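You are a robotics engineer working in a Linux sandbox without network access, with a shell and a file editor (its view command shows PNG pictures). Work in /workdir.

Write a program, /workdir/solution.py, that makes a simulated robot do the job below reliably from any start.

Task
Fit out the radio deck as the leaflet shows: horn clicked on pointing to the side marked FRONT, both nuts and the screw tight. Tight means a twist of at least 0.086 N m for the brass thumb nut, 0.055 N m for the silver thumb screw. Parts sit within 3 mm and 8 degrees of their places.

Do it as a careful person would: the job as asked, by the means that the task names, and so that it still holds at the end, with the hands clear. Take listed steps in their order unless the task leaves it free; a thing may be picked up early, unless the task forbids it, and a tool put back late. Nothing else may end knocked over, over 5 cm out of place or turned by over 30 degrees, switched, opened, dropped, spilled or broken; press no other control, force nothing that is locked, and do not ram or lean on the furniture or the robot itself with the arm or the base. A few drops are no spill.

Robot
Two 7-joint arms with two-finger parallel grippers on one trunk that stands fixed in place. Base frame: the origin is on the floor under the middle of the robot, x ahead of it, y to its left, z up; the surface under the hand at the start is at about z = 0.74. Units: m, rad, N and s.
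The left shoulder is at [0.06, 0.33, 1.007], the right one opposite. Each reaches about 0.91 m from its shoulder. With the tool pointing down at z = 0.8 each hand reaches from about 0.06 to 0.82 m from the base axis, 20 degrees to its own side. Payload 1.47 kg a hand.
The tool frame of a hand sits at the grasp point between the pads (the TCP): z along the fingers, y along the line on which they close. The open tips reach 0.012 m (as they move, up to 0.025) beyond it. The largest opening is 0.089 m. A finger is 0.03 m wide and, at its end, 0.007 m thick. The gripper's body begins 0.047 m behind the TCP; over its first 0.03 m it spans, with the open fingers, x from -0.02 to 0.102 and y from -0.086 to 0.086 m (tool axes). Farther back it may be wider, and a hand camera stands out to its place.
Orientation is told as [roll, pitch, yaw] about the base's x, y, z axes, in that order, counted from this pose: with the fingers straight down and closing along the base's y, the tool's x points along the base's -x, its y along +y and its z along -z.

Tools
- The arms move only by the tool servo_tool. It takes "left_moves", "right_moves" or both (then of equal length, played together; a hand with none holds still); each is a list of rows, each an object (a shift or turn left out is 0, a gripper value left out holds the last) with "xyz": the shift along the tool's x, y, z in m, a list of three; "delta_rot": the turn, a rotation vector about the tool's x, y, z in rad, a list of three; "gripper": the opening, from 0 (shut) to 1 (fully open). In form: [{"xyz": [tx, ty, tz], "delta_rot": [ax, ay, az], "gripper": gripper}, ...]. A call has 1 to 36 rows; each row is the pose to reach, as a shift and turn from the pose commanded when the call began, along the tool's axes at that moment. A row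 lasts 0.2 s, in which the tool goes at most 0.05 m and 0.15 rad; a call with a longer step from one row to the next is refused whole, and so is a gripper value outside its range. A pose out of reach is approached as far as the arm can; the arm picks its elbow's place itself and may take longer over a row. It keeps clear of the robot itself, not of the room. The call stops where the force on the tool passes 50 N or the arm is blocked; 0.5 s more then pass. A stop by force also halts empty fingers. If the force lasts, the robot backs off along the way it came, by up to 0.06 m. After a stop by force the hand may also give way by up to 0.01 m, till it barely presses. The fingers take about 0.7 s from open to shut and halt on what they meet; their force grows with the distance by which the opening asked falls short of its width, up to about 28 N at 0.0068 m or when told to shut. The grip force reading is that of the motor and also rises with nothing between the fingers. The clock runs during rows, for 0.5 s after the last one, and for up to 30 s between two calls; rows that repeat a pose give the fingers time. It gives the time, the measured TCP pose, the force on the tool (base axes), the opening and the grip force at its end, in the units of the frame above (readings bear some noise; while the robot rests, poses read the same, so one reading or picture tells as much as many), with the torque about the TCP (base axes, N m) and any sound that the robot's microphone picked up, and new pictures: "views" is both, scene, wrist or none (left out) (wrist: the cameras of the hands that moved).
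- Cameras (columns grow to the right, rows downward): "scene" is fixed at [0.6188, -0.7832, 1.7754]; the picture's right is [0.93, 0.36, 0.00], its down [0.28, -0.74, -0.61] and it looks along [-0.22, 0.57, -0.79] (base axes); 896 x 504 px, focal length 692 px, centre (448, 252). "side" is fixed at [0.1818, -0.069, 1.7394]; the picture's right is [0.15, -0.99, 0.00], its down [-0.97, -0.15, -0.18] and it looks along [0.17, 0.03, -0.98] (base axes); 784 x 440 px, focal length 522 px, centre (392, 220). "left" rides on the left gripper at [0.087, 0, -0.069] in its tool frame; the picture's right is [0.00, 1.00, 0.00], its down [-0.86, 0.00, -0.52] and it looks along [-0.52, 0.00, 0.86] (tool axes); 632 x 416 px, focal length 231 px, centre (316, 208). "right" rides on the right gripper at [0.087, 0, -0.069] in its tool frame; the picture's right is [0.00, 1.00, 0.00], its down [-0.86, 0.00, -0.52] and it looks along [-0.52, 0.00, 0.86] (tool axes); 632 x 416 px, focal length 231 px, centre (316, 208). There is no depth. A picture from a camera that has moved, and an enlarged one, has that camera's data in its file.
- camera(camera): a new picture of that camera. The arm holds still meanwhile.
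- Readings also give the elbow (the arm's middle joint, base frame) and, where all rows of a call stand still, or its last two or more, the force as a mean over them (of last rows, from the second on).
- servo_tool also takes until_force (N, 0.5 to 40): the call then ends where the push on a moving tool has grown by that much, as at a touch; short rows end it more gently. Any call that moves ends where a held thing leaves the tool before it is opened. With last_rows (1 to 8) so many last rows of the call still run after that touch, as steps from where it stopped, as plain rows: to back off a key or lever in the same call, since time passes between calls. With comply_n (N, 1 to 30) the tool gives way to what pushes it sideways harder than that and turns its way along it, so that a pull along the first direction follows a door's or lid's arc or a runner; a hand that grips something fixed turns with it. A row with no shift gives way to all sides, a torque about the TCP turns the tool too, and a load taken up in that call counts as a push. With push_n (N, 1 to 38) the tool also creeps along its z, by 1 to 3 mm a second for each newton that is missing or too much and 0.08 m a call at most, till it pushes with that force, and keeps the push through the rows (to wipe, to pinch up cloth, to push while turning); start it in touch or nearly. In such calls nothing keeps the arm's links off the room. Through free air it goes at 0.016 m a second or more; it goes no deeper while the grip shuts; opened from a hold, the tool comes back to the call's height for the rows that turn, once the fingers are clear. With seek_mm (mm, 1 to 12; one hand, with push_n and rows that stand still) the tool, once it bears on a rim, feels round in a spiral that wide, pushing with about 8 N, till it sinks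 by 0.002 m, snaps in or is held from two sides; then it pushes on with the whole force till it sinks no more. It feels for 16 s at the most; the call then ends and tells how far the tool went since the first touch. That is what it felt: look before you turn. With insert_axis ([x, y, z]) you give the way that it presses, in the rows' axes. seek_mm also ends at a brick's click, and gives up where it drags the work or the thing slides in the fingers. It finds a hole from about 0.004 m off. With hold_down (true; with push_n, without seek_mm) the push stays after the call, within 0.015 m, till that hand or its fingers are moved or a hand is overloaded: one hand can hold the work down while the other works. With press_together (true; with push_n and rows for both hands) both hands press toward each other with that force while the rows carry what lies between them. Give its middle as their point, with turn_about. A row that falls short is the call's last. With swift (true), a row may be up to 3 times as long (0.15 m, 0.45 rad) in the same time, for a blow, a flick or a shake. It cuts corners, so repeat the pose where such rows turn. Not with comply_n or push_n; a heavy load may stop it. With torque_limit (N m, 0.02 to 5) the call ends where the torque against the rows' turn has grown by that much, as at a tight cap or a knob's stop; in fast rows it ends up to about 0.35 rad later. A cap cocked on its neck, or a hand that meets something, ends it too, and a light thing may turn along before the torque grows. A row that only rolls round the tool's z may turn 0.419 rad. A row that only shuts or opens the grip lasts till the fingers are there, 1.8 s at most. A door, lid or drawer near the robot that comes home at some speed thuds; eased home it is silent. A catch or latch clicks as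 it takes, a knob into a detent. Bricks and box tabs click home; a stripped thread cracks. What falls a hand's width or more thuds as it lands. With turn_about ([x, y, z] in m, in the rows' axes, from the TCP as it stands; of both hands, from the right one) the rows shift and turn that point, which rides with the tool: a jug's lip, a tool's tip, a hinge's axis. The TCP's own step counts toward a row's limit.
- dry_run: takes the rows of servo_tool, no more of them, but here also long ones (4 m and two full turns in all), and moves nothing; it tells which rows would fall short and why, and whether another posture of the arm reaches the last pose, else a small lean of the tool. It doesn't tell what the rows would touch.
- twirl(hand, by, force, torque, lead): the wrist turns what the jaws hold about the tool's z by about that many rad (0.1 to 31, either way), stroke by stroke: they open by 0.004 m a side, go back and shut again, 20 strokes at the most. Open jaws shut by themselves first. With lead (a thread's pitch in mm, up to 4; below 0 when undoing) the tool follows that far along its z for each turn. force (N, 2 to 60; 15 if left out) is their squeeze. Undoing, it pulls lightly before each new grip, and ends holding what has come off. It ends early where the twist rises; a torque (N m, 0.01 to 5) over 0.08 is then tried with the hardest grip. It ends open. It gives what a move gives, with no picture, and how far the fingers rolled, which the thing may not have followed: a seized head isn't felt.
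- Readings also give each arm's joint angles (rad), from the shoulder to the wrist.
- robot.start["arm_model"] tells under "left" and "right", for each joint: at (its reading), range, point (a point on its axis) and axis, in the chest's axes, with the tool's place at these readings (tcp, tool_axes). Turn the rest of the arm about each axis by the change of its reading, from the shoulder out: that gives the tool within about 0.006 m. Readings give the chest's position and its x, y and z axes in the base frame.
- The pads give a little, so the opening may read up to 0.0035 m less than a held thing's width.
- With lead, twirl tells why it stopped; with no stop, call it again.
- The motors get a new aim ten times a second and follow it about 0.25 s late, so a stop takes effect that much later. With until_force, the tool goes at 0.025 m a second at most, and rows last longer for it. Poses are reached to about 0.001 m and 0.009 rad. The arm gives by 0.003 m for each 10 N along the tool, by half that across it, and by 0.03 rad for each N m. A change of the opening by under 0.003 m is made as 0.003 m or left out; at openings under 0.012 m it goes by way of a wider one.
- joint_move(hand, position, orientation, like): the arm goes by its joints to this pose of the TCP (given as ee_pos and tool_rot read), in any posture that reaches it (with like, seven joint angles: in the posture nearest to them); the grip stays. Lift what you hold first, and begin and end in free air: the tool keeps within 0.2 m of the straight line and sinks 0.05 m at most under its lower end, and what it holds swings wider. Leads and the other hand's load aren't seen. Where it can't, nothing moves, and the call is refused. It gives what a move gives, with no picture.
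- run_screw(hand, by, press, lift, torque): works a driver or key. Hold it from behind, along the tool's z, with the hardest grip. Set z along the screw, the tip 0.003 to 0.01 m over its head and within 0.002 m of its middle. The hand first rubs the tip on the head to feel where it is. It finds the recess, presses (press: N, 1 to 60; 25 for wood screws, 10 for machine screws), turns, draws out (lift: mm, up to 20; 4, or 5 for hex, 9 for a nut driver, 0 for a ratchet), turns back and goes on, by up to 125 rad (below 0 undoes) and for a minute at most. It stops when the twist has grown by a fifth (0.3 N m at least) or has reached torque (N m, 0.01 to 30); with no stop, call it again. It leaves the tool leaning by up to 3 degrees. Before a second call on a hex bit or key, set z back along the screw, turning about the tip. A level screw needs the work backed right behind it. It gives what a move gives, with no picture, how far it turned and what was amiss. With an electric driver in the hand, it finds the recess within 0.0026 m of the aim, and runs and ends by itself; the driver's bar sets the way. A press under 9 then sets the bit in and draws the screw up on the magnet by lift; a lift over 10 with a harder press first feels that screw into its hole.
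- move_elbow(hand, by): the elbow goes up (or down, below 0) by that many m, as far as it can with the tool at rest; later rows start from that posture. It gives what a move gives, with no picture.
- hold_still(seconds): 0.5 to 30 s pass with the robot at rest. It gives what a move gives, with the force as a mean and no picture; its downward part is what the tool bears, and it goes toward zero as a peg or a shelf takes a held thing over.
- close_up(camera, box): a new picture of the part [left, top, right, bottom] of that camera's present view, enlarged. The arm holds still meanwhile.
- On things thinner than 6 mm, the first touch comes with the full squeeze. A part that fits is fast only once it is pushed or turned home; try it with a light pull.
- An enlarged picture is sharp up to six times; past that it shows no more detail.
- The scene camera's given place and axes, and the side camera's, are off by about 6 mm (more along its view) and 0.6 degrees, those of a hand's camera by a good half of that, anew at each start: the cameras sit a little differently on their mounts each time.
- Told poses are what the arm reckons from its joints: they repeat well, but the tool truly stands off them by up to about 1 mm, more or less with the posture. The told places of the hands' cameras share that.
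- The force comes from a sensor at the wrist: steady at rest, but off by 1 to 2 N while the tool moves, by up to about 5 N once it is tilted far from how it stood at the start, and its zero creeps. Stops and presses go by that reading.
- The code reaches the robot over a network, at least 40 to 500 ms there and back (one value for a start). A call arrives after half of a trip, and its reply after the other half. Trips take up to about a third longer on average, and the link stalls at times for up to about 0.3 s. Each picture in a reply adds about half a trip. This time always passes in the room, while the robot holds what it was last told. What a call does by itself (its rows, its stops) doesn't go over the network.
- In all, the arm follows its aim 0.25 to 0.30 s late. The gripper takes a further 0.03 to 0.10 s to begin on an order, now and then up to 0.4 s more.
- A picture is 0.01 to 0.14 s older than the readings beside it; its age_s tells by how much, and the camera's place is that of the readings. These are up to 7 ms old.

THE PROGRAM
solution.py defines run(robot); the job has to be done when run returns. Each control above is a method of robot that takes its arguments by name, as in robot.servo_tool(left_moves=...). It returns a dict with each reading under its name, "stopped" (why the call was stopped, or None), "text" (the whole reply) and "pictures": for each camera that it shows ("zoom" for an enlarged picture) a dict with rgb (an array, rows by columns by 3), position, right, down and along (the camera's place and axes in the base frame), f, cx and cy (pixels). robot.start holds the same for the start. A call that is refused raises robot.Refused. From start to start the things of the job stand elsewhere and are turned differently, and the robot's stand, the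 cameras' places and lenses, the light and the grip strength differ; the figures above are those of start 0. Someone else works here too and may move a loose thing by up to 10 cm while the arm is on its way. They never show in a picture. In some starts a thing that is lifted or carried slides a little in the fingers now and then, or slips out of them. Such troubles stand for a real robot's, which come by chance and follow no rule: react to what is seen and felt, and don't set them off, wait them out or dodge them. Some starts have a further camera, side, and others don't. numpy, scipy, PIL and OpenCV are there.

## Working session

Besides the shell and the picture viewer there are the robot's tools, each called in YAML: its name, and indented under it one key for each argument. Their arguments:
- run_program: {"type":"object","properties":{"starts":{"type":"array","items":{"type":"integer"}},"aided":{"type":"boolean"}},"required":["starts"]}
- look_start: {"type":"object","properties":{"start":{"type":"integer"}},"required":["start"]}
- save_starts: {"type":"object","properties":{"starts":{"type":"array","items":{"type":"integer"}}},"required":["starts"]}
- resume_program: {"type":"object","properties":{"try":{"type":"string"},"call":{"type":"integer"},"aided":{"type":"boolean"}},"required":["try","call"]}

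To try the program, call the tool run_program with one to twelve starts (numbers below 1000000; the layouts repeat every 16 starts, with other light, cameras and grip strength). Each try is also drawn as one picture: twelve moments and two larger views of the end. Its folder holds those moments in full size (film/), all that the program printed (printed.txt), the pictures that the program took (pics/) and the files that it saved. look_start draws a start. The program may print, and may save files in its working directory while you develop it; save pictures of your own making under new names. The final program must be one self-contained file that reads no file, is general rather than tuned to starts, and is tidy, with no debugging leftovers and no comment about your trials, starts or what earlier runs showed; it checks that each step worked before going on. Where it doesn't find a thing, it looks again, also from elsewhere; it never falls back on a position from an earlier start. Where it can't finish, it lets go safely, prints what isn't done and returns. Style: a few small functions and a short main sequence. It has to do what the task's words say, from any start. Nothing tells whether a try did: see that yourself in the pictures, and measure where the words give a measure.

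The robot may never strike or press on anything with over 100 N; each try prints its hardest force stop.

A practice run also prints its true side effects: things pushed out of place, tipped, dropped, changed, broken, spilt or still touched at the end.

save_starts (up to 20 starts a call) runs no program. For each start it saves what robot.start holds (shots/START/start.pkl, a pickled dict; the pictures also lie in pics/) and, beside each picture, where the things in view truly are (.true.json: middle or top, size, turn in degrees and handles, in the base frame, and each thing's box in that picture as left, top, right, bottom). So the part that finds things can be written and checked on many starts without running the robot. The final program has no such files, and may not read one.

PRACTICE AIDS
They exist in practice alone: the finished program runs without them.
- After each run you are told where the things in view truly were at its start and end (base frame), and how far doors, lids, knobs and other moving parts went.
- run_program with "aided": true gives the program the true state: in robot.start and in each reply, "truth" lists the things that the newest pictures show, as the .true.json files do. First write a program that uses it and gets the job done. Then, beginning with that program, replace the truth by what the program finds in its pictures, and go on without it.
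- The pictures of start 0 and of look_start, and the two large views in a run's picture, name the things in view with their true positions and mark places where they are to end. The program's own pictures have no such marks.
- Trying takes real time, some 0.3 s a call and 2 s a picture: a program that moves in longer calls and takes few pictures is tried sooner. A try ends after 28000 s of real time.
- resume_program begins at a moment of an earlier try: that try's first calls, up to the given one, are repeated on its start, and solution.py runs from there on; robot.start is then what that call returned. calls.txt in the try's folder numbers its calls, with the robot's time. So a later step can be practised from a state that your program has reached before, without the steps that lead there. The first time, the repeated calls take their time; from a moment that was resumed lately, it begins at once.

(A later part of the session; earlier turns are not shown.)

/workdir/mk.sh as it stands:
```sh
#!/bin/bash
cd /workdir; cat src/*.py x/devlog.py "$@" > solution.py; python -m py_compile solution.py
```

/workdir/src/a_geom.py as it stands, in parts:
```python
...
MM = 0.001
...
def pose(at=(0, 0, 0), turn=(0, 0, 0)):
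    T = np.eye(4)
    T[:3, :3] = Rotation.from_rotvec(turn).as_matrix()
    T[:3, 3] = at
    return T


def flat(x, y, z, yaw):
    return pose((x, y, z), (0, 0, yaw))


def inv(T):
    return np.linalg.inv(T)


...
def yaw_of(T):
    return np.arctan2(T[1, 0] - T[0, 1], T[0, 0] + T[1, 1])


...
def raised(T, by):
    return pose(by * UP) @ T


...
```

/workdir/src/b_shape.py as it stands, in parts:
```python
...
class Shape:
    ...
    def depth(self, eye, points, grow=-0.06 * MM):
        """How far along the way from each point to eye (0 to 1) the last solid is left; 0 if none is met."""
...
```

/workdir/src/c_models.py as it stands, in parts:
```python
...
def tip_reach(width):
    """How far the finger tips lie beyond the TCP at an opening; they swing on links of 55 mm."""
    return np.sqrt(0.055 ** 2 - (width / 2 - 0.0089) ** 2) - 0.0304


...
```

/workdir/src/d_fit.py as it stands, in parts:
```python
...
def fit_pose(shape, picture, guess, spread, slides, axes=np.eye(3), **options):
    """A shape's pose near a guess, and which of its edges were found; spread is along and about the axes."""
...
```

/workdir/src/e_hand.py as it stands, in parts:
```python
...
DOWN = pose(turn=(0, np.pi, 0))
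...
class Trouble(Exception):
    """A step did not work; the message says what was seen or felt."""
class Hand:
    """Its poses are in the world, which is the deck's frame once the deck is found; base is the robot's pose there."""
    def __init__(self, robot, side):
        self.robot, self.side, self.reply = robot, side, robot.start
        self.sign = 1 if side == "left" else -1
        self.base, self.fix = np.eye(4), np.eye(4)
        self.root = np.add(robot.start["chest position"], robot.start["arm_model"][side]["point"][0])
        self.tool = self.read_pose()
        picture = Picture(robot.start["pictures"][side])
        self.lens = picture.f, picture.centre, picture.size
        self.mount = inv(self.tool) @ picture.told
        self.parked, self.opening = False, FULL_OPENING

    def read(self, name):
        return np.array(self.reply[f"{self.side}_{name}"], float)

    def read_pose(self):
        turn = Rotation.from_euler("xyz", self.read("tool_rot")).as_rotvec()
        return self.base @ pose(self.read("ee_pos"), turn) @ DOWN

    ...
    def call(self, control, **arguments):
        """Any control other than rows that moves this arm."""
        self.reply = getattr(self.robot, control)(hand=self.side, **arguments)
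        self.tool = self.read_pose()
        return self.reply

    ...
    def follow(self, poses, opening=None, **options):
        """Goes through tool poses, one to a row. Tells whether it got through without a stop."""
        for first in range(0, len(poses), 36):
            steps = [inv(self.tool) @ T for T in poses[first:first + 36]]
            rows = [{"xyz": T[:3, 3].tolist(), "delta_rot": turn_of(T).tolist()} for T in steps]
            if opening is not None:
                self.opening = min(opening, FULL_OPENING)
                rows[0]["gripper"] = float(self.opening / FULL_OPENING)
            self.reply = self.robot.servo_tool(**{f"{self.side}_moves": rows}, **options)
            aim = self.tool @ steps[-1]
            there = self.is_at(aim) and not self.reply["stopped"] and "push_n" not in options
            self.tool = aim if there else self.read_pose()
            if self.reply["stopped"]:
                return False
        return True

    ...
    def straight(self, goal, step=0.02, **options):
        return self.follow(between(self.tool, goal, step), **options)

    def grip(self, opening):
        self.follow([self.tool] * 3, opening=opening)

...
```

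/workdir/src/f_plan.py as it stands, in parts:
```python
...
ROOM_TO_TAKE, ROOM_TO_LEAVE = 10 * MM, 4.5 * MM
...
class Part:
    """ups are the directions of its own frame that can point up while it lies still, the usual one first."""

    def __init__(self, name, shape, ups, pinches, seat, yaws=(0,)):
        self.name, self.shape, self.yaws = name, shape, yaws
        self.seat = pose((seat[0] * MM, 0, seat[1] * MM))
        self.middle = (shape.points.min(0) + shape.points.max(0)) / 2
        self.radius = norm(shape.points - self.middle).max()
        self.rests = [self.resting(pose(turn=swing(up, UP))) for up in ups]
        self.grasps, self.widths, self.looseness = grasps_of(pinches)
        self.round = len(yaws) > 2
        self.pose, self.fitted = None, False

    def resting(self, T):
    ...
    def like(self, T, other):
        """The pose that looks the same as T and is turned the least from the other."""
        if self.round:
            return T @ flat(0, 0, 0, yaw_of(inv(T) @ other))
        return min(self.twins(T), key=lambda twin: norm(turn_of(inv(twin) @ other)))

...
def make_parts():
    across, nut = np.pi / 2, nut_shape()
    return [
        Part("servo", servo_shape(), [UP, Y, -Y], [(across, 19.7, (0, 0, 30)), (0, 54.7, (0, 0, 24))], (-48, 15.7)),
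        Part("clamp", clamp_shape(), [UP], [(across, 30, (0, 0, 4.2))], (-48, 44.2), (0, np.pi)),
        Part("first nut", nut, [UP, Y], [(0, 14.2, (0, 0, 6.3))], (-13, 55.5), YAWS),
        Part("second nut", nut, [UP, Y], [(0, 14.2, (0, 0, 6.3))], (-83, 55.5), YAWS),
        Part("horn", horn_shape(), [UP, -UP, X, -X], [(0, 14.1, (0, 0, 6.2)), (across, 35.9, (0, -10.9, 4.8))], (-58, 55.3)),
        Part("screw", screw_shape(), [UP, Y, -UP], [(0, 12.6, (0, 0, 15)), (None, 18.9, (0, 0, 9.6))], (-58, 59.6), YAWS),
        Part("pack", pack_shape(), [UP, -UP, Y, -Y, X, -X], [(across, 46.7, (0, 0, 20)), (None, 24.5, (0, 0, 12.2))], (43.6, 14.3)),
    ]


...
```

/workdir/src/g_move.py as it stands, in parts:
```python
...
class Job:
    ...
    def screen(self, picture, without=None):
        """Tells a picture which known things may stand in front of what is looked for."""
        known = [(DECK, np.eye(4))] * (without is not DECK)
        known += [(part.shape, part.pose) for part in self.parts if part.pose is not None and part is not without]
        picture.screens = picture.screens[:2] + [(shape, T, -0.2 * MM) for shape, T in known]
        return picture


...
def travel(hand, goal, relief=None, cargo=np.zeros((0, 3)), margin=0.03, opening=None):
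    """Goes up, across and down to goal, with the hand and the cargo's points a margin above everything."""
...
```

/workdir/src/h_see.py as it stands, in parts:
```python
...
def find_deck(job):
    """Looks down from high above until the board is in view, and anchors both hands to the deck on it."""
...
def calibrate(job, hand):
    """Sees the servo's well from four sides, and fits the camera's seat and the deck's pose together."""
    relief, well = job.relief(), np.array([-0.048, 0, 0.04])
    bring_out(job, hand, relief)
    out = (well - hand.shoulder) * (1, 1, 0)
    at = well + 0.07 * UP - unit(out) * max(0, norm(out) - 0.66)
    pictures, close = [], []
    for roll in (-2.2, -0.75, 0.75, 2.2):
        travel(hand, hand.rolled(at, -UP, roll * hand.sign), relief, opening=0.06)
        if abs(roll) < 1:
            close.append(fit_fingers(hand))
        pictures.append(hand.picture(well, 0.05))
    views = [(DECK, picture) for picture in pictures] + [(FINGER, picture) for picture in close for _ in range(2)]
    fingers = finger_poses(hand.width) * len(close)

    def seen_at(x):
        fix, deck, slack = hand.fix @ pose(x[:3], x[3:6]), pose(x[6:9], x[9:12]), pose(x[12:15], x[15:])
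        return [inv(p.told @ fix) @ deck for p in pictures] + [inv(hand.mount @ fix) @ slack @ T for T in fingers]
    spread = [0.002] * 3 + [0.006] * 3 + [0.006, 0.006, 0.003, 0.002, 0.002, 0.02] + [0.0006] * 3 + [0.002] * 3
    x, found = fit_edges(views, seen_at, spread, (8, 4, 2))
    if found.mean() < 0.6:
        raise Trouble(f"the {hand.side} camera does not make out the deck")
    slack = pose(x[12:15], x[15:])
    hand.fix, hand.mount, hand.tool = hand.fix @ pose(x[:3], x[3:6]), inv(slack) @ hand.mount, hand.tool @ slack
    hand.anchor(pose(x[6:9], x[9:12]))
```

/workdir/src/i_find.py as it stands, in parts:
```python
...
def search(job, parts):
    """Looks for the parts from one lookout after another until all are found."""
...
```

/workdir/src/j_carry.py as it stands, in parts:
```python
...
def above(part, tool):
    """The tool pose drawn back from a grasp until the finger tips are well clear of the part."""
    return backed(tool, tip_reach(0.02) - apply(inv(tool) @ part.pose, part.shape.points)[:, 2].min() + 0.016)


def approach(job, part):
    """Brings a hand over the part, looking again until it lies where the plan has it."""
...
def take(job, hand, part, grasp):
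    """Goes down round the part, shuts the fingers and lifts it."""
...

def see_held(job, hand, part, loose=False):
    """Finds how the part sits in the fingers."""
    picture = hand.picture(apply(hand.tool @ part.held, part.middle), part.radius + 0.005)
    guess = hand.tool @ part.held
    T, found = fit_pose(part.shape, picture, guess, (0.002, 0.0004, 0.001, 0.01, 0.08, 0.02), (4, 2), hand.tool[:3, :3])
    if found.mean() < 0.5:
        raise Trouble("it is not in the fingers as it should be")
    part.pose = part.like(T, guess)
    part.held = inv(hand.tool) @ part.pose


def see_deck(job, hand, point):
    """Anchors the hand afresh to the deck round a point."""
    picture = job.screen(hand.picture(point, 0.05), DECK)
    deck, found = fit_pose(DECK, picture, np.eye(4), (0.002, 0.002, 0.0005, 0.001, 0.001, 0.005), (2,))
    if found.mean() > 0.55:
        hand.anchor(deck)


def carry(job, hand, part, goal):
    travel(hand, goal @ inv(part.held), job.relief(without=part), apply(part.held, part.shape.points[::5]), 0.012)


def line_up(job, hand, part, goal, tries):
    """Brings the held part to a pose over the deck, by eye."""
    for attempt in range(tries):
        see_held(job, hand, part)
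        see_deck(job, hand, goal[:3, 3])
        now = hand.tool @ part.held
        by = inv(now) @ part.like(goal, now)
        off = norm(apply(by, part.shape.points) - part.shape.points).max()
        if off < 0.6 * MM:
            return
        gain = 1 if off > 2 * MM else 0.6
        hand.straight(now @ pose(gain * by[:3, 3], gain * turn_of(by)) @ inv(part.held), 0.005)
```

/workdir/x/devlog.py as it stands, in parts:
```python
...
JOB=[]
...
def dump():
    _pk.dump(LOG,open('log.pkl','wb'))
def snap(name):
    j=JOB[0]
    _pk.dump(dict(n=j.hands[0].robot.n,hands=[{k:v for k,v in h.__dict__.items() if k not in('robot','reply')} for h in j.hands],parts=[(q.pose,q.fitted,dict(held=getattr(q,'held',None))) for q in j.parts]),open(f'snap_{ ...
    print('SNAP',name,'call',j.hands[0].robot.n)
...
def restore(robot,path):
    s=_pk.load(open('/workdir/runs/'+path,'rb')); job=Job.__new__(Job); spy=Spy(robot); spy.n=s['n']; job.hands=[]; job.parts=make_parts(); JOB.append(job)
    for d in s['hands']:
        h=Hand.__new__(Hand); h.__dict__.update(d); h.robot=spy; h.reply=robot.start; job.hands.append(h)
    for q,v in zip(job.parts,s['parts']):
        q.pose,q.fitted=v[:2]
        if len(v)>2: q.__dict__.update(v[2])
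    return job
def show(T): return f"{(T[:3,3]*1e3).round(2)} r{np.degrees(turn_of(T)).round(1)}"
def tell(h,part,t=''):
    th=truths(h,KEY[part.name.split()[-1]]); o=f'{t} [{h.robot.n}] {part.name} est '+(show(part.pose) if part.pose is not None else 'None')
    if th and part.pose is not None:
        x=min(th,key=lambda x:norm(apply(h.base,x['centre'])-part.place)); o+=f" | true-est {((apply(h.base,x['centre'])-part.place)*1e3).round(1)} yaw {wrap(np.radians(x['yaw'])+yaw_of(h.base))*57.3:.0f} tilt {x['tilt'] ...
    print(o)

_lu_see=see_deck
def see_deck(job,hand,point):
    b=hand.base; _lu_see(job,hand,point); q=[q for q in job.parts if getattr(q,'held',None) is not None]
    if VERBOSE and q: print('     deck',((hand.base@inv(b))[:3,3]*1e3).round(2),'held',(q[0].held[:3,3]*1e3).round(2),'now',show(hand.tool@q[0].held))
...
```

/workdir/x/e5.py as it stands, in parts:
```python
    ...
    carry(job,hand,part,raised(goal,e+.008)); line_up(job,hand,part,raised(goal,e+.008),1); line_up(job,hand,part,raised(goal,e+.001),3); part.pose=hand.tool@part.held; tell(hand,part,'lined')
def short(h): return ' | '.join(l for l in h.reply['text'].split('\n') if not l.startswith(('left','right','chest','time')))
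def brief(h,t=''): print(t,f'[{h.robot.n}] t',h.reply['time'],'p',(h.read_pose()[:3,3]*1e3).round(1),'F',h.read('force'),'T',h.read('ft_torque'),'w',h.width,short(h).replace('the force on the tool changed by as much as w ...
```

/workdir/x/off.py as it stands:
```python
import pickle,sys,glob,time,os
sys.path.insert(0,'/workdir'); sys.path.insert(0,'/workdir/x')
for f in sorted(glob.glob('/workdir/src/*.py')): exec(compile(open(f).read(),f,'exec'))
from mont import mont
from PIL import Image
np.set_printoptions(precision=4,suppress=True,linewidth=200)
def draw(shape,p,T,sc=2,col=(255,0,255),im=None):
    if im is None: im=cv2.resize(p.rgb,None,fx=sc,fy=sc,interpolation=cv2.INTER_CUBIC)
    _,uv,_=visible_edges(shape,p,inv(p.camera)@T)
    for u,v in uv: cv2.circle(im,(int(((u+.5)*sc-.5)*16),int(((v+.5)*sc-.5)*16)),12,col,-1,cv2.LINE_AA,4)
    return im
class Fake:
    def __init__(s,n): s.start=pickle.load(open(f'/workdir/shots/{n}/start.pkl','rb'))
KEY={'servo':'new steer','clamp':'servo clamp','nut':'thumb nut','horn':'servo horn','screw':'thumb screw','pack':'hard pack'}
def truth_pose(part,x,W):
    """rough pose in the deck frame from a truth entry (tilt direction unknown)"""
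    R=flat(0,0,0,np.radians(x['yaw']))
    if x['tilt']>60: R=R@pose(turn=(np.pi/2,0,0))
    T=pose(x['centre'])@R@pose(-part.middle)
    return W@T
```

```bash
cd /workdir && head -17 runs/013_start0/printed.txt | cut -c1-200
```

```text
(0, 0, -3) moved [-0.29  0.19 -3.09] err [-0.24  0.23  0.56] rot [0.02 0.02] read [-0.57  0.35 -0.14]
(0, 0, -3) moved [ 0.1  -0.1  -3.01] err [-0.14  0.13  0.55] rot [0.02 0.03] read [-0.67  0.75 -0.14]
(0.5, 0, -1) moved [ 0.04  0.09 -1.27] err [-0.6   0.22  0.29] rot [0.   0.01] read [-0.71  0.75  0.23]
(0.5, 0, -1) moved [ 1.57 -0.51 -0.9 ] err [ 0.47 -0.29  0.38] rot [0.01 0.01] read [-0.78  0.47  0.03]
(-0.5, 0, -1) moved [-1.48  0.59 -1.29] err [-0.51  0.3   0.1 ] rot [-0.    0.01] read [-0.89  0.67  0.12]
(0, 0.5, -1) moved [-0.   -0.21 -0.9 ] err [-0.52 -0.41  0.2 ] rot [-0.  0.] read [-0.69  0.88  0.02]
(0, -0.5, -1) moved [-0.11  0.29 -1.  ] err [-0.63  0.38  0.2 ] rot [ 0. -0.] read [-0.57  0.09 -0.29]
(0.4, 0, 0) moved [-0.01  0.02  0.07] err [-1.05  0.4   0.28] rot [0.01 0.01] read [-0.56  0.17 -0.16]
(0.4, 0, 0) moved [ 1.81 -0.68 -0.01] err [ 0.37 -0.28  0.27] rot [0.02 0.01] read [-0.97  0.35  0.15]
(-0.4, 0, 0) moved [-1.59 -0.58  0.08] err [-0.82 -0.86  0.34] rot [0.03 0.03] read [-0.68  0.73  0.07]
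(-0.4, 0, 0) moved [0.18 0.09 0.  ] err [-0.24 -0.77  0.35] rot [0.03 0.03] read [-0.66  0.74 -0.03]
(0, 0.4, 0) moved [-0.18  1.09 -0.38] err [-0.42 -0.08 -0.03] rot [ 0.03 -0.01] read [-0.79  0.65  0.14]
(0, 0.4, 0) moved [ 0.   -0.09  0.09] err [-0.41 -0.57  0.06] rot [ 0.03 -0.01] read [-0.79  0.64  0.05]
(0, -0.4, 0) moved [-0.   -0.01  0.01] err [-0.42 -0.18  0.07] rot [ 0.03 -0.01] read [-0.69  0.65  0.05]
(0, -0.4, 0) moved [0. 0. 0.] err [-0.41  0.22  0.07] rot [ 0.03 -0.01] read [-0.79  0.65  0.05]
(0, 0, 3) moved [ 0.07 -0.07  3.55] err [-0.34  0.16  0.62] rot [0.03 0.04] read [-0.87  0.62  0.19]
(0, 0, -1) moved [ 0.25 -0.03 -1.34] err [-0.09  0.13  0.28] rot [0.01 0.  ] read [-0.92  0.44  0.23]
```

```bash
cd /workdir && python - <<'E'
s=open('src/e_hand.py').read()
s=s.replace("self.base, self.fix = np.eye(4), np.eye(4)","self.base, self.fix, self.slack = np.eye(4), np.eye(4), np.eye(4)")
s=s.replace('return self.base @ pose(self.read("ee_pos"), turn) @ DOWN','return self.base @ pose(self.read("ee_pos"), turn) @ DOWN @ self.slack')
s=s.replace("steps = [inv(self.tool) @ T for T in poses[first:first + 36]]","steps = [self.slack @ inv(self.tool) @ T @ inv(self.slack) for T in poses[first:first + 36]]")
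s=s.replace("aim = self.tool @ steps[-1]","aim = poses[first + len(steps) - 1]")
open('src/e_hand.py','w').write(s)
s=open('src/h_see.py').read()
s=s.replace('''    slack = pose(x[12:15], x[15:])
    hand.fix, hand.mount, hand.tool = hand.fix @ pose(x[:3], x[3:6]), inv(slack) @ hand.mount, hand.tool @ slack
''','''    hand.fix, hand.slack = hand.fix @ pose(x[:3], x[3:6]), pose(x[12:15], x[15:])
    hand.mount, hand.tool = inv(hand.slack) @ hand.mount, hand.tool @ hand.slack
''')
open('src/h_see.py','w').write(s)
s=open('src/f_plan.py').read()
s=s.replace('''    """ups are the directions of its own frame that can point up while it lies still, the usual one first."""
''','''    """ups are the directions of its own frame that can point up while it lies still, the usual one first.

    seat gives its x on the deck, its height when it is put on, and the height at which it begins to go in (mm).
    """
''')
s=s.replace("self.seat = pose((seat[0] * MM, 0, seat[1] * MM))","self.seat, self.entry = pose((seat[0] * MM, 0, seat[1] * MM)), seat[2] * MM")
s=s.replace("self.pose, self.fitted = None, False","self.pose, self.held, self.fitted = None, None, False")
s=s.replace("(-48, 15.7))","(-48, 15.7, 45.5))").replace("(-48, 44.2), (0","(-48, 44.2, 57.2), (0").replace("(-13, 55.5)","(-13, 53.9, 57.2)").replace("(-83, 55.5)","(-83, 53.9, 57.2)")
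s=s.replace("(-58, 55.3))","(-58, 55.3, 60.8))").replace("(-58, 59.6)","(-58, 59.6, 63.5)").replace("(43.6, 14.3))","(43.6, 14.3, 30))")
open('src/f_plan.py','w').write(s)
s=open('src/j_carry.py').read()
s=s.replace("def see_held(job, hand, part, loose=False):","def see_held(hand, part):").replace("see_held(job, hand, part)","see_held(hand, part)")
s=s.replace("(0.002, 0.002, 0.0005, 0.001, 0.001, 0.005), (2,))","(0.002, 0.002, 0.0005, 0.001, 0.001, 0.01), (4, 2))")
s+='''

def let_go(hand, part, room=ROOM_TO_LEAVE):
    part.pose, part.held = hand.read_pose() @ part.held, None
    hand.grip(hand.width + room)
    hand.straight(above(part, hand.tool), 0.008)


def set_down(job, hand, part, goal):
    carry(job, hand, part, raised(goal, 0.008))
    see_held(hand, part)
    hand.straight(raised(part.like(goal, part.pose), -0.002) @ inv(part.held), 0.002, until_force=3)
    let_go(hand, part, ROOM_TO_TAKE)


def fetch(job, part):
    """Gets the part into a grasp that suits its seat, setting it down on the way if need be."""
    for _ in range(4):
        hand, grasp, goal, seated = approach(job, part)
        take(job, hand, part, grasp)
        see_held(hand, part)
        if seated:
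            return hand, goal
        set_down(job, hand, part, goal)
    raise Trouble("no grasp was found that suits its seat")


def insert(job, hand, part, seat, depth):
    """Lowers the held part to depth. Where it catches, the hand gives way sideways, feels round, and looks again."""
    def height():
        return (hand.read_pose() @ part.held)[2, 3]
    ready = raised(seat, part.entry + 1 * MM - seat[2, 3])
    carry(job, hand, part, raised(ready, 0.007))
    for _ in range(4):
        line_up(job, hand, part, raised(ready, 0.007), 1)
        line_up(job, hand, part, ready, 4)
        hand.straight(raised(hand.tool, seat[2, 3] - height() - 1.5 * MM), 0.002, until_force=3)
        for feel in ({"comply_n": 1}, {"seek_mm": 2}):
            if height() > depth:
                hand.follow([hand.tool] * 10, push_n=5, insert_axis=(-hand.tool[2, :3]).tolist(), **feel)
        see_held(hand, part)
        if height() < depth:
            return
        hand.straight(raised(hand.tool, ready[2, 3] + 0.007 - height()), 0.003)
    raise Trouble("it does not go in")


def inspect(job, hand, part):
    """Measures the pose of a part that stands in its seat."""
    see_deck(job, hand, part.place)
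    picture = job.screen(hand.picture(part.place, part.radius + 0.005), part)
    guess, play = part.like(part.seat, part.pose), 0.0003 if part.round or part.name == "horn" else 0.001
    guess[2, 3] = part.pose[2, 3]
    T, found = fit_pose(part.shape, picture, guess, (play, play, 0.003, 0.02, 0.02, 0.1), (4, 2))
    if found.mean() < 0.55:
        raise Trouble("it is not seen in its seat")
    part.pose = T
'''
open('src/j_carry.py','w').write(s)
s=open('x/devlog.py').read()
s=s[:s.index('_lu_see=see_deck')]+'''
def short(h): return ' | '.join(l for l in h.reply['text'].split('\\n') if not l.startswith(('left','right','chest','time'))).replace("the force on the tool changed by as much as was asked; the commanded pose now lies on the row's line, as far along as the tool got",'touch').replace('; the commanded pose is now the measured one','')
def brief(h,t=''):
    q=[q for q in JOB[0].parts if q.held is not None]; T=h.read_pose()
    print(t,f'[{h.robot.n}] t',h.reply['time'],('part' if q else 'tool'),((T@q[0].held if q else T)[:3,3]*1e3).round(1),'F',h.read('force'),'T',h.read('ft_torque'),'w',h.width,short(h)[:200])
_fo=Hand.follow
def _follow(self,poses,opening=None,**o):
    r=_fo(self,poses,opening,**o)
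    if o and VERBOSE: brief(self,'    '+','.join(k for k in o if k!='insert_axis'))
    return r
Hand.follow=_follow
_ca=Hand.call
def _call(self,control,**a):
    r=_ca(self,control,**a)
    if control!='move_elbow' and VERBOSE: brief(self,'    '+control)
    return r
Hand.call=_call
VERBOSE=1
'''
open('x/devlog.py','w').write(s)
E
cat > x/e6.py <<'E'
def run(robot):
    job=Job(robot)
    try:
        find_deck(job)
        for h in job.hands[::-1]: calibrate(job,h)
        search(job,job.parts)
        for p in job.parts: tell(job.hands[0],p,'found')
        for part in job.parts[:4]:
            hand,goal=fetch(job,part); print(part.name,hand.side,'held',show(part.held))
            insert(job,hand,part,goal,goal[2,3]+(.0008 if part.round else .002)); tell(hand,part,'in'); snap('in_'+part.name.split()[0])
            if part.round:
                part.held=None
                for k in range(4):
                    stop=hand.call('twirl',by=25,force=15,torque=.12,lead=.7)['stopped']; hand.picture(part.place,.03)
                    if stop: break
                part.pose[2,3]=.05; hand.straight(above(part,hand.tool))
            else: let_go(hand,part)
            inspect(job,hand,part); tell(hand,part,'inspect'); snap('done_'+part.name.split()[0])
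    finally: dump()
E
./mk.sh x/e6.py
```

```text
(no output)
```

run_program:
  starts: [0]
  aided: true

```text
start 0: the program ran to its end; ended at 519 s after 244 calls; force stops 0; side effects: none; picture: runs/014_start0/film.png
truly, at the start (base frame, m): new steering servo middle [0.325, -0.147, 0.766], turned -177.0 degrees; blue servo clamp middle [0.505, 0.166, 0.76], turned -90.0 degrees; yellow hard pack middle [0.55, -0.174, 0.762], turned 82.0 degrees; brass thumb nut middle [0.415, 0.22, 0.754], turned -90.0 degrees; brass thumb nut middle [0.414, 0.149, 0.754], turned 91.0 degrees; red servo horn middle [0.511, 0.085, 0.754], turned -90.0 degrees; silver thumb screw middle [0.398, -0.248, 0.756], turned 48.0 degrees; radio deck middle [0.46, -0.05, 0.778], turned -90.0 degrees; green parts board middle [0.46, -0.05, 0.749], turned -90.0 degrees; yellow tool chest middle [0.455, 0.365, 0.764], turned -90.0 degrees; radio deck leaflet middle [0.697, -0.101, 0.873], turned -90.0 degrees; beige tent roll middle [0.362, 0.37, 0.761], turned -90.0 degrees; white cool box lid middle [0.535, 0.38, 0.757], turned -90.0 degrees; red fire extinguisher middle [0.46, 0.435, 0.774], turned -90.0 degrees; green jerry can middle [0.375, 0.448, 0.774], turned -90.0 degrees
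truly, at the end (base frame, m): new steering servo middle [0.459, -0.001, 0.788], turned -90.0 degrees; blue servo clamp middle [0.46, -0.001, 0.797], turned -89.0 degrees; yellow hard pack middle [0.55, -0.174, 0.762], turned 82.0 degrees; brass thumb nut middle [0.46, -0.036, 0.804], turned -112.0 degrees; brass thumb nut middle [0.46, 0.034, 0.808], turned 102.0 degrees; red servo horn middle [0.511, 0.085, 0.754], turned -90.0 degrees; silver thumb screw middle [0.398, -0.248, 0.756], turned 48.0 degrees; radio deck middle [0.46, -0.049, 0.778], turned -90.0 degrees; green parts board middle [0.46, -0.05, 0.749], turned -90.0 degrees; red jerry can middle [0.375, 0.5, 0.774], turned -90.0 degrees; green jerry can middle [0.375, 0.448, 0.774], turned -90.0 degrees; radio deck leaflet middle [0.697, -0.101, 0.873], turned -90.0 degrees; white gas bottle middle [0.46, 0.498, 0.772], turned -90.0 degrees; red fire extinguisher middle [0.46, 0.435, 0.774], turned -90.0 degrees; beige tent roll middle [0.362, 0.37, 0.761], turned -90.0 degrees; yellow tool chest middle [0.455, 0.365, 0.764], turned -90.0 degrees
 0.03 stopped in row 4 (left hand): touch
    push_n,comply_n [150] t 238.7 part [-48.4  -0.4  54.4] F [-0.6 -0.2  5. ] T [-0.02  0.08 -0.03] w 0.03 
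    push_n,seek_mm [151] t 244.3 part [-49.2  -0.5  45.1] F [ 0.1 -0.5  0.7] T [ 0.02  0.03 -0.01] w 0.03 the left tool went since the first touch: [-0.0001, 0.0008, -0.0094] | stopped in row 10 (left hand): it sank and bears again, or is held from two sides
in [152] clamp est [-48.39   0.53  45.1 ] r[ 0.1 -0.4  0.3] | true-est [-1.  -0.9 -2. ] yaw -0 tilt 0
SNAP in_clamp call 152
inspect [156] clamp est [-48.49   0.8   44.88] r[-0.3 -0.6  0.1] | true-est [-1.  -0.8 -1.9] yaw -0 tilt 0
SNAP done_clamp call 156
    until_force [181] t 301.6 tool [-218.    -8.8   26.1] F [ 0.2 -0.2  0.2] T [0.03 0.02 0.02] w 0.0245 
first nut left held [-0.42 -0.03 25.68] r[-126.9 -126.9    0.9]
    until_force [203] t 318.0 part [-13.6  -1.1  53.7] F [ 0.  -0.1  0.5] T [ 0.   -0.03 -0.02] w 0.0147 stopped in row 3 (left hand): touch
in [204] first nut est [-12.83   0.42  53.67] r[  0.8  -0.1 -45.1] | true-est [-0.5 -1.6 -1.6] yaw -11 tilt 0
SNAP in_first call 204
    twirl [205] t 378.6 tool [-13.4  -0.5  78.7] F [-0.1 -0.2  0.2] T [ 0.04 -0.02 -0.01] w 0.0235 fingers rolled: 19.024 | strokes: 7
    twirl [207] t 448.6 tool [-12.3  -0.1  78.3] F [0.  0.2 0. ] T [-0.02  0.   -0.02] w 0.0227 fingers rolled: 18.85 | strokes: 7
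    twirl [209] t 467.8 tool [-13.6  -1.4  78.2] F [-0.1  0.   0.2] T [-0.01 -0.02 -0.02] w 0.0227 fingers rolled: 0.017 | strokes: 2 | stopped: the twist at the wrist rose to the torque asked for
inspect [213] first nut est [-12.97   0.01  49.33] r[  0.1   0.  -45.1] | true-est [-1.  -1.3 -1. ] yaw -22 tilt 0
SNAP done_first call 213
    until_force [224] t 493.7 tool [-201.   -44.9   25.8] F [ 0.4  0.1 -0.2] T [ 0.    0.06 -0.02] w 0.0245 
second nut right held [-0.51  0.01 25.49] r[-127.  -127.     0.5]
    until_force [238] t 505.4 part [-84.7   0.5  53.3] F [ 0.2  0.3 -0.6] T [ 0.01  0.06 -0.03] w 0.0145 stopped in row 3 (right hand): touch
in [239] second nut est [-83.43  -0.02  53.48] r[ 0.6  0.5 75.1] | true-est [-1.1  0.7 -0.5] yaw -152 tilt 0
SNAP in_second call 239
    twirl [240] t 517.2 tool [-85.5   1.2  78.7] F [ 0.3  0.2 -0.2] T [-0.02  0.06 -0.03] w 0.0227 fingers rolled: 0.192 | strokes: 2 | stopped: the twist at the wrist rose to the torque asked for
inspect [244] second nut est [-82.99   0.02  53.05] r[ 0.2 -0.  75.1] | true-est [-1.3  0.6 -0.1] yaw -168 tilt 0
SNAP done_second call 244
```

```bash
cd /workdir && head -19 runs/014_start0/printed.txt | cut -c1-220; python x/m.py 014_start0 list | tr ' ' '\n' | tail -8 | tr '\n' ' '; N=$(python x/m.py 014_start0 list | tr ' ' '\n' | tail -1 | cut -d: -f1); python x/m.py 014_start0 $((N-3))-$N 4 480 nofit
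```

```text
found [90] servo est [  96.4  -129.13   -5.26] r[ 11.1  11.4 -86.3] | true-est [-0.4 -2.  -1. ] yaw -87 tilt 15
found [90] clamp est [-216.79   45.63    7.79] r[-0.  0.  0.] | true-est [ 0.5 -1.5 -1.3] yaw -0 tilt 0
found [90] first nut est [-270.97  -44.67   -0.06] r[0. 0. 0.] | true-est [ 0.5 -1.1 -1.3] yaw -0 tilt 0
found [90] second nut est [-200.01  -45.71   -0.06] r[-0.   0.   2.9] | true-est [ 0.5 -1.2 -1.3] yaw -179 tilt 0
found [90] horn est [-135.45   62.71   -0.26] r[-0.   0.   0.5] | true-est [ 0.1 -1.9 -0.7] yaw -0 tilt 0
found [90] screw est [204.17 -54.87   6.24] r[ 85.5 -33.1 -33.1] | true-est [-0.2 -2.  -1.1] yaw 138 tilt 90
found [90] pack est [123.99  90.55  -0.36] r[  0.   -0.  172.6] | true-est [-0.1 -2.3 -1.2] yaw 172 tilt 0
    until_force [96] t 176.2 tool [  96.5 -135.5   41.5] F [ 0.3 -0.1 -0.3] T [ 0.02  0.04 -0.02] w 0.0295 
servo right held [ 8.03  0.05 45.8 ] r[   0.6 -164.9    0. ]
    until_force [118] t 195.8 part [-49.5   0.3  18. ] F [0.  0.2 0. ] T [-0.01 -0.02  0.01] w 0.02 stopped in row 17 (right hand): touch
    push_n,comply_n [119] t 198.4 part [-49.2   0.1  17.6] F [ 0.6 -0.1  3.8] T [-0.12  0.01  0.03] w 0.02 
in [120] servo est [-48.99  -0.4   16.99] r[-0.2  0.8  0.1] | true-est [-0.1  1.4 -1.8] yaw 0 tilt 1
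SNAP in_servo call 120
inspect [124] servo est [-48.25  -0.23  16.21] r[-0.2  0.3  0.4] | true-est [-0.8  1.2 -0.7] yaw 0 tilt 0
SNAP done_servo call 124
    until_force [134] t 223.6 tool [-216.8   45.    29.5] F [ 0.2 -0.5  0. ] T [0.07 0.04 0.  ] w 0.0405 
clamp left held [ 0.02 -0.03 21.07] r[-179.9    0.     0.1]
    until_force [149] t 236.0 part [-48.3  -0.3  54.7] F [ 0.1 -0.2  0.4] T [ 0.04  0.   -0.01] w 0.03 stopped in row 4 (left hand): touch
    push_n,comply_n [150] t 238.7 part [-48.4  -0.4  54.4] F [-0.6 -0.2  5. ] T [-0.02  0.08 -0.03] w 0.03 
83:see_held 84:see_deck 85:see_held 86:see_deck 87:see_held 88:run 89:see_deck 90:inspect 
```

View /workdir/v/a.png

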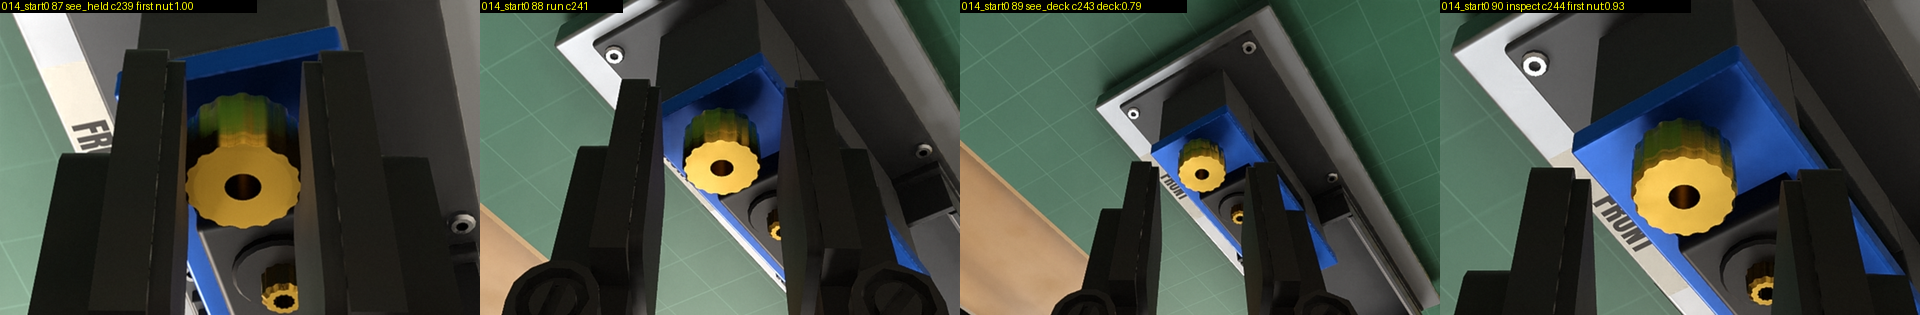

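```bash
cd /workdir && cat > x/e6.py <<'E'
def run(robot):
    job=restore(robot,'014_start0/snap_in_second.pkl'); hand=job.hands[1]; part=job.parts[3]
    try:
        part.held=None; hand.grip(hand.width+.004)
        for k in range(4):
            T=hand.tool.copy(); T[:3,3]=(-.083,0,.0557+tip_reach(.0145)); hand.straight(T,.002); brief(hand,'ready')
            stop=hand.call('twirl',by=25,force=15,torque=.12,lead=.01)['stopped']; hand.picture(part.place,.03)
            part.pose[2,3]=.0515; inspect(job,hand,part); tell(hand,part,'inspect')
            if stop: break
    finally: dump()
E
./mk.sh x/e6.py
```

```text
(no output)
```

resume_program:
  try: "014_start0"
  call: 239
  aided: true

```text
start 0: the program ran to its end; ended at 670 s after 16 calls; force stops 0; side effects: none; picture: runs/015_start0/film.png
truly, at the start (base frame, m): new steering servo middle [0.325, -0.147, 0.766], turned -177.0 degrees; blue servo clamp middle [0.505, 0.166, 0.76], turned -90.0 degrees; yellow hard pack middle [0.55, -0.174, 0.762], turned 82.0 degrees; brass thumb nut middle [0.415, 0.22, 0.754], turned -90.0 degrees; brass thumb nut middle [0.414, 0.149, 0.754], turned 91.0 degrees; red servo horn middle [0.511, 0.085, 0.754], turned -90.0 degrees; silver thumb screw middle [0.398, -0.248, 0.756], turned 48.0 degrees; radio deck middle [0.46, -0.05, 0.778], turned -90.0 degrees; green parts board middle [0.46, -0.05, 0.749], turned -90.0 degrees; yellow tool chest middle [0.455, 0.365, 0.764], turned -90.0 degrees; radio deck leaflet middle [0.697, -0.101, 0.873], turned -90.0 degrees; beige tent roll middle [0.362, 0.37, 0.761], turned -90.0 degrees; white cool box lid middle [0.535, 0.38, 0.757], turned -90.0 degrees; red fire extinguisher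 middle [0.46, 0.435, 0.774], turned -90.0 degrees; green jerry can middle [0.375, 0.448, 0.774], turned -90.0 degrees
truly, at the end (base frame, m): new steering servo middle [0.458, -0.001, 0.788], turned -89.0 degrees; blue servo clamp middle [0.458, -0.001, 0.797], turned -89.0 degrees; yellow hard pack middle [0.55, -0.174, 0.762], turned 82.0 degrees; brass thumb nut middle [0.459, -0.036, 0.804], turned -111.0 degrees; brass thumb nut middle [0.458, 0.034, 0.804], turned 100.0 degrees; red servo horn middle [0.511, 0.085, 0.754], turned -90.0 degrees; silver thumb screw middle [0.398, -0.248, 0.756], turned 48.0 degrees; radio deck middle [0.459, -0.049, 0.778], turned -89.0 degrees; green parts board middle [0.46, -0.05, 0.749], turned -90.0 degrees; red jerry can middle [0.375, 0.5, 0.774], turned -90.0 degrees; green jerry can middle [0.375, 0.448, 0.774], turned -90.0 degrees; radio deck leaflet middle [0.697, -0.101, 0.873], turned -90.0 degrees; white gas bottle middle [0.46, 0.498, 0.772], turned -90.0 degrees; red fire extinguisher middle [0.46, 0.435, 0.774], turned -90.0 degrees; beige tent roll middle [0.362, 0.37, 0.761], turned -90.0 degrees; yellow tool chest middle [0.455, 0.365, 0.764], turned -90.0 degrees
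ready [241] t 507.8 tool [-83.8   0.8  80.6] F [ 0.5  0.1 -0.3] T [ 0.01  0.08 -0.02] w 0.0187 
    twirl [242] t 567.6 tool [-83.9  -1.4  80.7] F [0.5 0.  0.2] T [ 0.02  0.1  -0.02] w 0.0227 fingers rolled: 16.406 | strokes: 7
inspect [245] second nut est [-83.15  -0.06  51.4 ] r[-0.3 -0.  75.1] | true-est [-1.2  0.7 -0.7] yaw -41 tilt 0
ready [246] t 569.0 tool [-83.7   0.6  80.2] F [0.5 0.1 0.1] T [ 0.    0.09 -0.02] w 0.0227 
    twirl [247] t 629.2 tool [-83.4   0.5  80.5] F [0.5 0.1 0. ] T [-0.01  0.1  -0.02] w 0.0227 fingers rolled: 15.359 | strokes: 6
inspect [250] second nut est [-83.11  -0.1   49.73] r[-0.1 -0.2 75.1] | true-est [-1.5  1.2 -1. ] yaw 159 tilt 0
ready [251] t 630.6 tool [-83.8   0.9  80.5] F [0.6 0.3 0.1] T [-0.04  0.1  -0.02] w 0.0227 
    twirl [252] t 669.9 tool [-84.4   1.3  79.7] F [ 0.1 -0.1  0. ] T [ 0.02  0.02 -0.02] w 0.0227 fingers rolled: 5.219 | strokes: 4 | stopped: the twist at the wrist rose to the torque asked for
inspect [255] second nut est [-83.01   0.03  49.27] r[-0.1 -0.1 75.1] | true-est [-1.7  0.6 -0.4] yaw -171 tilt 0
```

```bash
cd /workdir && cat > x/e6.py <<'E'
def run(robot):
    job=restore(robot,'014_start0/snap_in_second.pkl'); hand=job.hands[1]; part=job.parts[3]; hand.tool=hand.read_pose(); hand.robot.n=255
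    try:
        part.held=None; part.pose=pose((-.083,0,.0492)); hand.straight(raised(hand.tool,.02)); see_deck(job,hand,part.place); see_deck(job,hand,part.place); snap('nuts')
        T=min([flat(-.083,0,.0557+tip_reach(.0145),a)@DOWN for a in (0,np.pi)],key=hand.strain)
        travel(hand,raised(T,.02),opening=.02); hand.straight(T,.003); brief(hand,'ready'); hand.grip(0); brief(hand,'shut')
        o=[]
        for d in [-.04]*12+[.04]*26:
            hand.follow([hand.tool@flat(0,0,0,d)]*2); o.append(f"{yaw_of(inv(T)@hand.read_pose()):.2f}:{hand.read('ft_torque')[2]:.2f}")
            if 'crack' in hand.reply['text']: o.append(short(hand))
        print(' '.join(o)); hand.grip(.02); brief(hand); hand.picture(part.place,.03)
    finally: dump()
E
./mk.sh x/e6.py
```

```text
(no output)
```

resume_program:
  try: "015_start0"
  call: 255

```text
start 0: the program ran to its end; ended at 725 s after 49 calls; force stops 0; side effects: none; picture: runs/016_start0/film.png
truly, at the start (base frame, m): new steering servo middle [0.325, -0.147, 0.766], turned -177.0 degrees; blue servo clamp middle [0.505, 0.166, 0.76], turned -90.0 degrees; yellow hard pack middle [0.55, -0.174, 0.762], turned 82.0 degrees; brass thumb nut middle [0.415, 0.22, 0.754], turned -90.0 degrees; brass thumb nut middle [0.414, 0.149, 0.754], turned 91.0 degrees; red servo horn middle [0.511, 0.085, 0.754], turned -90.0 degrees; silver thumb screw middle [0.398, -0.248, 0.756], turned 48.0 degrees; radio deck middle [0.46, -0.05, 0.778], turned -90.0 degrees; green parts board middle [0.46, -0.05, 0.749], turned -90.0 degrees; yellow tool chest middle [0.455, 0.365, 0.764], turned -90.0 degrees; radio deck leaflet middle [0.697, -0.101, 0.873], turned -90.0 degrees; beige tent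 roll middle [0.362, 0.37, 0.761], turned -90.0 degrees; white cool box lid middle [0.535, 0.38, 0.757], turned -90.0 degrees; red fire extinguisher middle [0.46, 0.435, 0.774], turned -90.0 degrees; green jerry can middle [0.375, 0.448, 0.774], turned -90.0 degrees
truly, at the end (base frame, m): new steering servo middle [0.458, -0.001, 0.788], turned -89.0 degrees; blue servo clamp middle [0.458, -0.001, 0.797], turned -89.0 degrees; yellow hard pack middle [0.55, -0.174, 0.762], turned 82.0 degrees; brass thumb nut middle [0.459, -0.036, 0.804], turned -111.0 degrees; brass thumb nut middle [0.458, 0.034, 0.804], turned 100.0 degrees; red servo horn middle [0.511, 0.085, 0.754], turned -90.0 degrees; silver thumb screw middle [0.398, -0.248, 0.756], turned 48.0 degrees; radio deck middle [0.459, -0.049, 0.778], turned -89.0 degrees; green parts board middle [0.46, -0.05, 0.749], turned -90.0 degrees; red jerry can middle [0.375, 0.5, 0.774], turned -90.0 degrees; green jerry can middle [0.375, 0.448, 0.774], turned -90.0 degrees; radio deck leaflet middle [0.697, -0.101, 0.873], turned -90.0 degrees; white gas bottle middle [0.46, 0.498, 0.772], turned -90.0 degrees; red fire extinguisher middle [0.46, 0.435, 0.774], turned -90.0 degrees; beige tent roll middle [0.362, 0.37, 0.761], turned -90.0 degrees; yellow tool chest middle [0.455, 0.365, 0.764], turned -90.0 degrees
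SNAP nuts call 258
ready [263] t 683.2 tool [-83.9   0.4  80.5] F [0.3 0.3 0.2] T [-0.05  0.05 -0.02] w 0.0195 
shut [264] t 684.9 tool [-84.4   0.8  81.7] F [-0.5  1.2  2. ] T [-0.01  0.06 -0.03] w 0.0 
   [265 t685.8] servo_tool stopped=stopped in row 2 (right hand): the held thing left the tool; the commanded pose is now the measured one sound=None
   [266 t686.6] servo_tool stopped=stopped in row 2 (right hand): the held thing left the tool; the commanded pose is now the measured one sound=None
-0.04:-0.04 -0.08:-0.03 -0.12:-0.03 -0.16:-0.03 -0.20:-0.03 -0.24:-0.03 -0.28:-0.03 -0.33:-0.02 -0.36:-0.03 -0.40:-0.03 -0.44:-0.03 -0.48:-0.03 -0.44:-0.03 -0.40:-0.03 -0.37:-0.04 -0.32:-0.03 -0.29:-0.03 -0.25:-0.04 -0.20:-0.03 -0.16:-0.04 -0.12:-0.03 -0.09:-0.04 -0.05:-0.03 -0.00:-0.04 0.04:-0.04 0.08:-0.04 0.12:-0.04 0.16:-0.03 0.20:-0.04 0.23:-0.03 0.28:-0.04 0.32:-0.03 0.35:-0.03 0.40:-0.03 0.44:-0.03 0.47:-0.04 0.52:-0.03 0.56:-0.04
 [303] t 725.1 tool [-84.3   1.   81.8] F [0.5 0.2 0.1] T [-0.04  0.1  -0.04] w 0.02
```

```bash
cd /workdir && cat > x/e6.py <<'E'
def run(robot):
    job=restore(robot,'016_start0/snap_nuts.pkl'); hand=job.hands[1]; part=job.parts[3]
    try:
        T=min([flat(-.083,0,.0538+tip_reach(.0145),a)@DOWN for a in (0,np.pi)],key=hand.strain)
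        travel(hand,raised(T,.02),opening=.02); hand.straight(T,.003); brief(hand,'ready'); hand.grip(0); brief(hand,'shut')
        for ds in ([-.04]*10,[.05]*16,None,[.05]*16,None,[.05]*16):
            o=[]
            if ds is None:
                hand.grip(.02); hand.straight(hand.tool@flat(0,0,0,-.8)); hand.grip(0); brief(hand,'regrip'); continue
            for d in ds:
                hand.follow([hand.tool@flat(0,0,0,d)]); o.append(f"{yaw_of(inv(T)@hand.read_pose()):.2f}:{hand.read('ft_torque')[2]:.2f}")
                if short(hand): o.append(short(hand))
            print(' '.join(o))
        hand.grip(.02); brief(hand); hand.picture(part.place,.03)
    finally: dump()
E
./mk.sh x/e6.py
```

```text
(no output)
```

resume_program:
  try: "016_start0"
  call: 258

```text
start 0: the program ran to its end; ended at 747 s after 72 calls; force stops 0; side effects: none; picture: runs/017_start0/film.png
truly, at the start (base frame, m): new steering servo middle [0.325, -0.147, 0.766], turned -177.0 degrees; blue servo clamp middle [0.505, 0.166, 0.76], turned -90.0 degrees; yellow hard pack middle [0.55, -0.174, 0.762], turned 82.0 degrees; brass thumb nut middle [0.415, 0.22, 0.754], turned -90.0 degrees; brass thumb nut middle [0.414, 0.149, 0.754], turned 91.0 degrees; red servo horn middle [0.511, 0.085, 0.754], turned -90.0 degrees; silver thumb screw middle [0.398, -0.248, 0.756], turned 48.0 degrees; radio deck middle [0.46, -0.05, 0.778], turned -90.0 degrees; green parts board middle [0.46, -0.05, 0.749], turned -90.0 degrees; yellow tool chest middle [0.455, 0.365, 0.764], turned -90.0 degrees; radio deck leaflet middle [0.697, -0.101, 0.873], turned -90.0 degrees; beige tent roll middle [0.362, 0.37, 0.761], turned -90.0 degrees; white cool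 box lid middle [0.535, 0.38, 0.757], turned -90.0 degrees; red fire extinguisher middle [0.46, 0.435, 0.774], turned -90.0 degrees; green jerry can middle [0.375, 0.448, 0.774], turned -90.0 degrees
truly, at the end (base frame, m): new steering servo middle [0.459, -0.001, 0.788], turned -90.0 degrees; blue servo clamp middle [0.459, 0.0, 0.797], turned -90.0 degrees; yellow hard pack middle [0.55, -0.174, 0.762], turned 82.0 degrees; brass thumb nut middle [0.459, -0.036, 0.804], turned -112.0 degrees; brass thumb nut middle [0.459, 0.034, 0.804], turned 87.0 degrees; red servo horn middle [0.511, 0.085, 0.754], turned -90.0 degrees; silver thumb screw middle [0.398, -0.248, 0.756], turned 48.0 degrees; radio deck middle [0.46, -0.049, 0.778], turned -90.0 degrees; green parts board middle [0.46, -0.05, 0.749], turned -90.0 degrees; red jerry can middle [0.375, 0.5, 0.774], turned -90.0 degrees; green jerry can middle [0.375, 0.448, 0.774], turned -90.0 degrees; radio deck leaflet middle [0.697, -0.101, 0.873], turned -90.0 degrees; white gas bottle middle [0.46, 0.498, 0.772], turned -90.0 degrees; red fire extinguisher middle [0.46, 0.435, 0.774], turned -90.0 degrees; beige tent roll middle [0.362, 0.37, 0.761], turned -90.0 degrees; yellow tool chest middle [0.455, 0.365, 0.764], turned -90.0 degrees
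ready [263] t 683.2 tool [-84.2   0.9  78.2] F [ 0.5  0.1 -0.1] T [-0.01  0.08 -0.03] w 0.0195 
shut [264] t 684.7 tool [-84.3   0.2  78.6] F [-2.5 -0.3  0.8] T [-0.05  0.08  0.  ] w 0.0147 
-0.04:-0.12 -0.08:-0.08 -0.12:-0.09 -0.16:-0.11 -0.20:-0.06 -0.24:-0.08 -0.28:-0.09 -0.32:-0.04 -0.36:-0.06 -0.40:-0.09
-0.36:0.01 -0.30:0.03 -0.26:0.02 -0.21:0.04 -0.16:0.02 -0.11:-0.02 -0.06:0.03 -0.01:0.00 0.05:-0.03 0.09:0.07 0.15:0.06 0.19:0.03 0.24:0.04 0.29:0.12 0.34:0.08 0.39:0.08
regrip [293] t 713.8 tool [-84.    1.2  78.5] F [0.8 0.6 0.4] T [-0.04  0.14 -0.05] w 0.0147 
-0.36:0.00 -0.31:0.02 -0.26:0.09 -0.21:0.12 -0.16:0.10 -0.11:0.08 -0.06:0.08 -0.01:0.08 0.04:0.06 0.09:0.03 0.14:0.00 0.19:-0.01 0.24:0.04 0.29:0.07 0.34:0.06 0.39:0.12
regrip [312] t 731.9 tool [-84.1   1.   78.6] F [-2.2 -0.9  0.3] T [-0.05  0.05 -0.03] w 0.0147 
-0.36:0.02 -0.31:-0.02 -0.26:0.03 -0.21:0.08 -0.16:0.09 -0.11:0.09 -0.06:0.07 -0.01:0.05 0.04:0.08 0.09:0.07 0.14:0.03 0.19:0.02 0.24:0.01 0.29:0.04 0.34:0.05 0.39:0.10
 [329] t 746.6 tool [-85.1   1.6  78.5] F [0.4 0.4 0.1] T [-0.06  0.07 -0.03] w 0.0195
```

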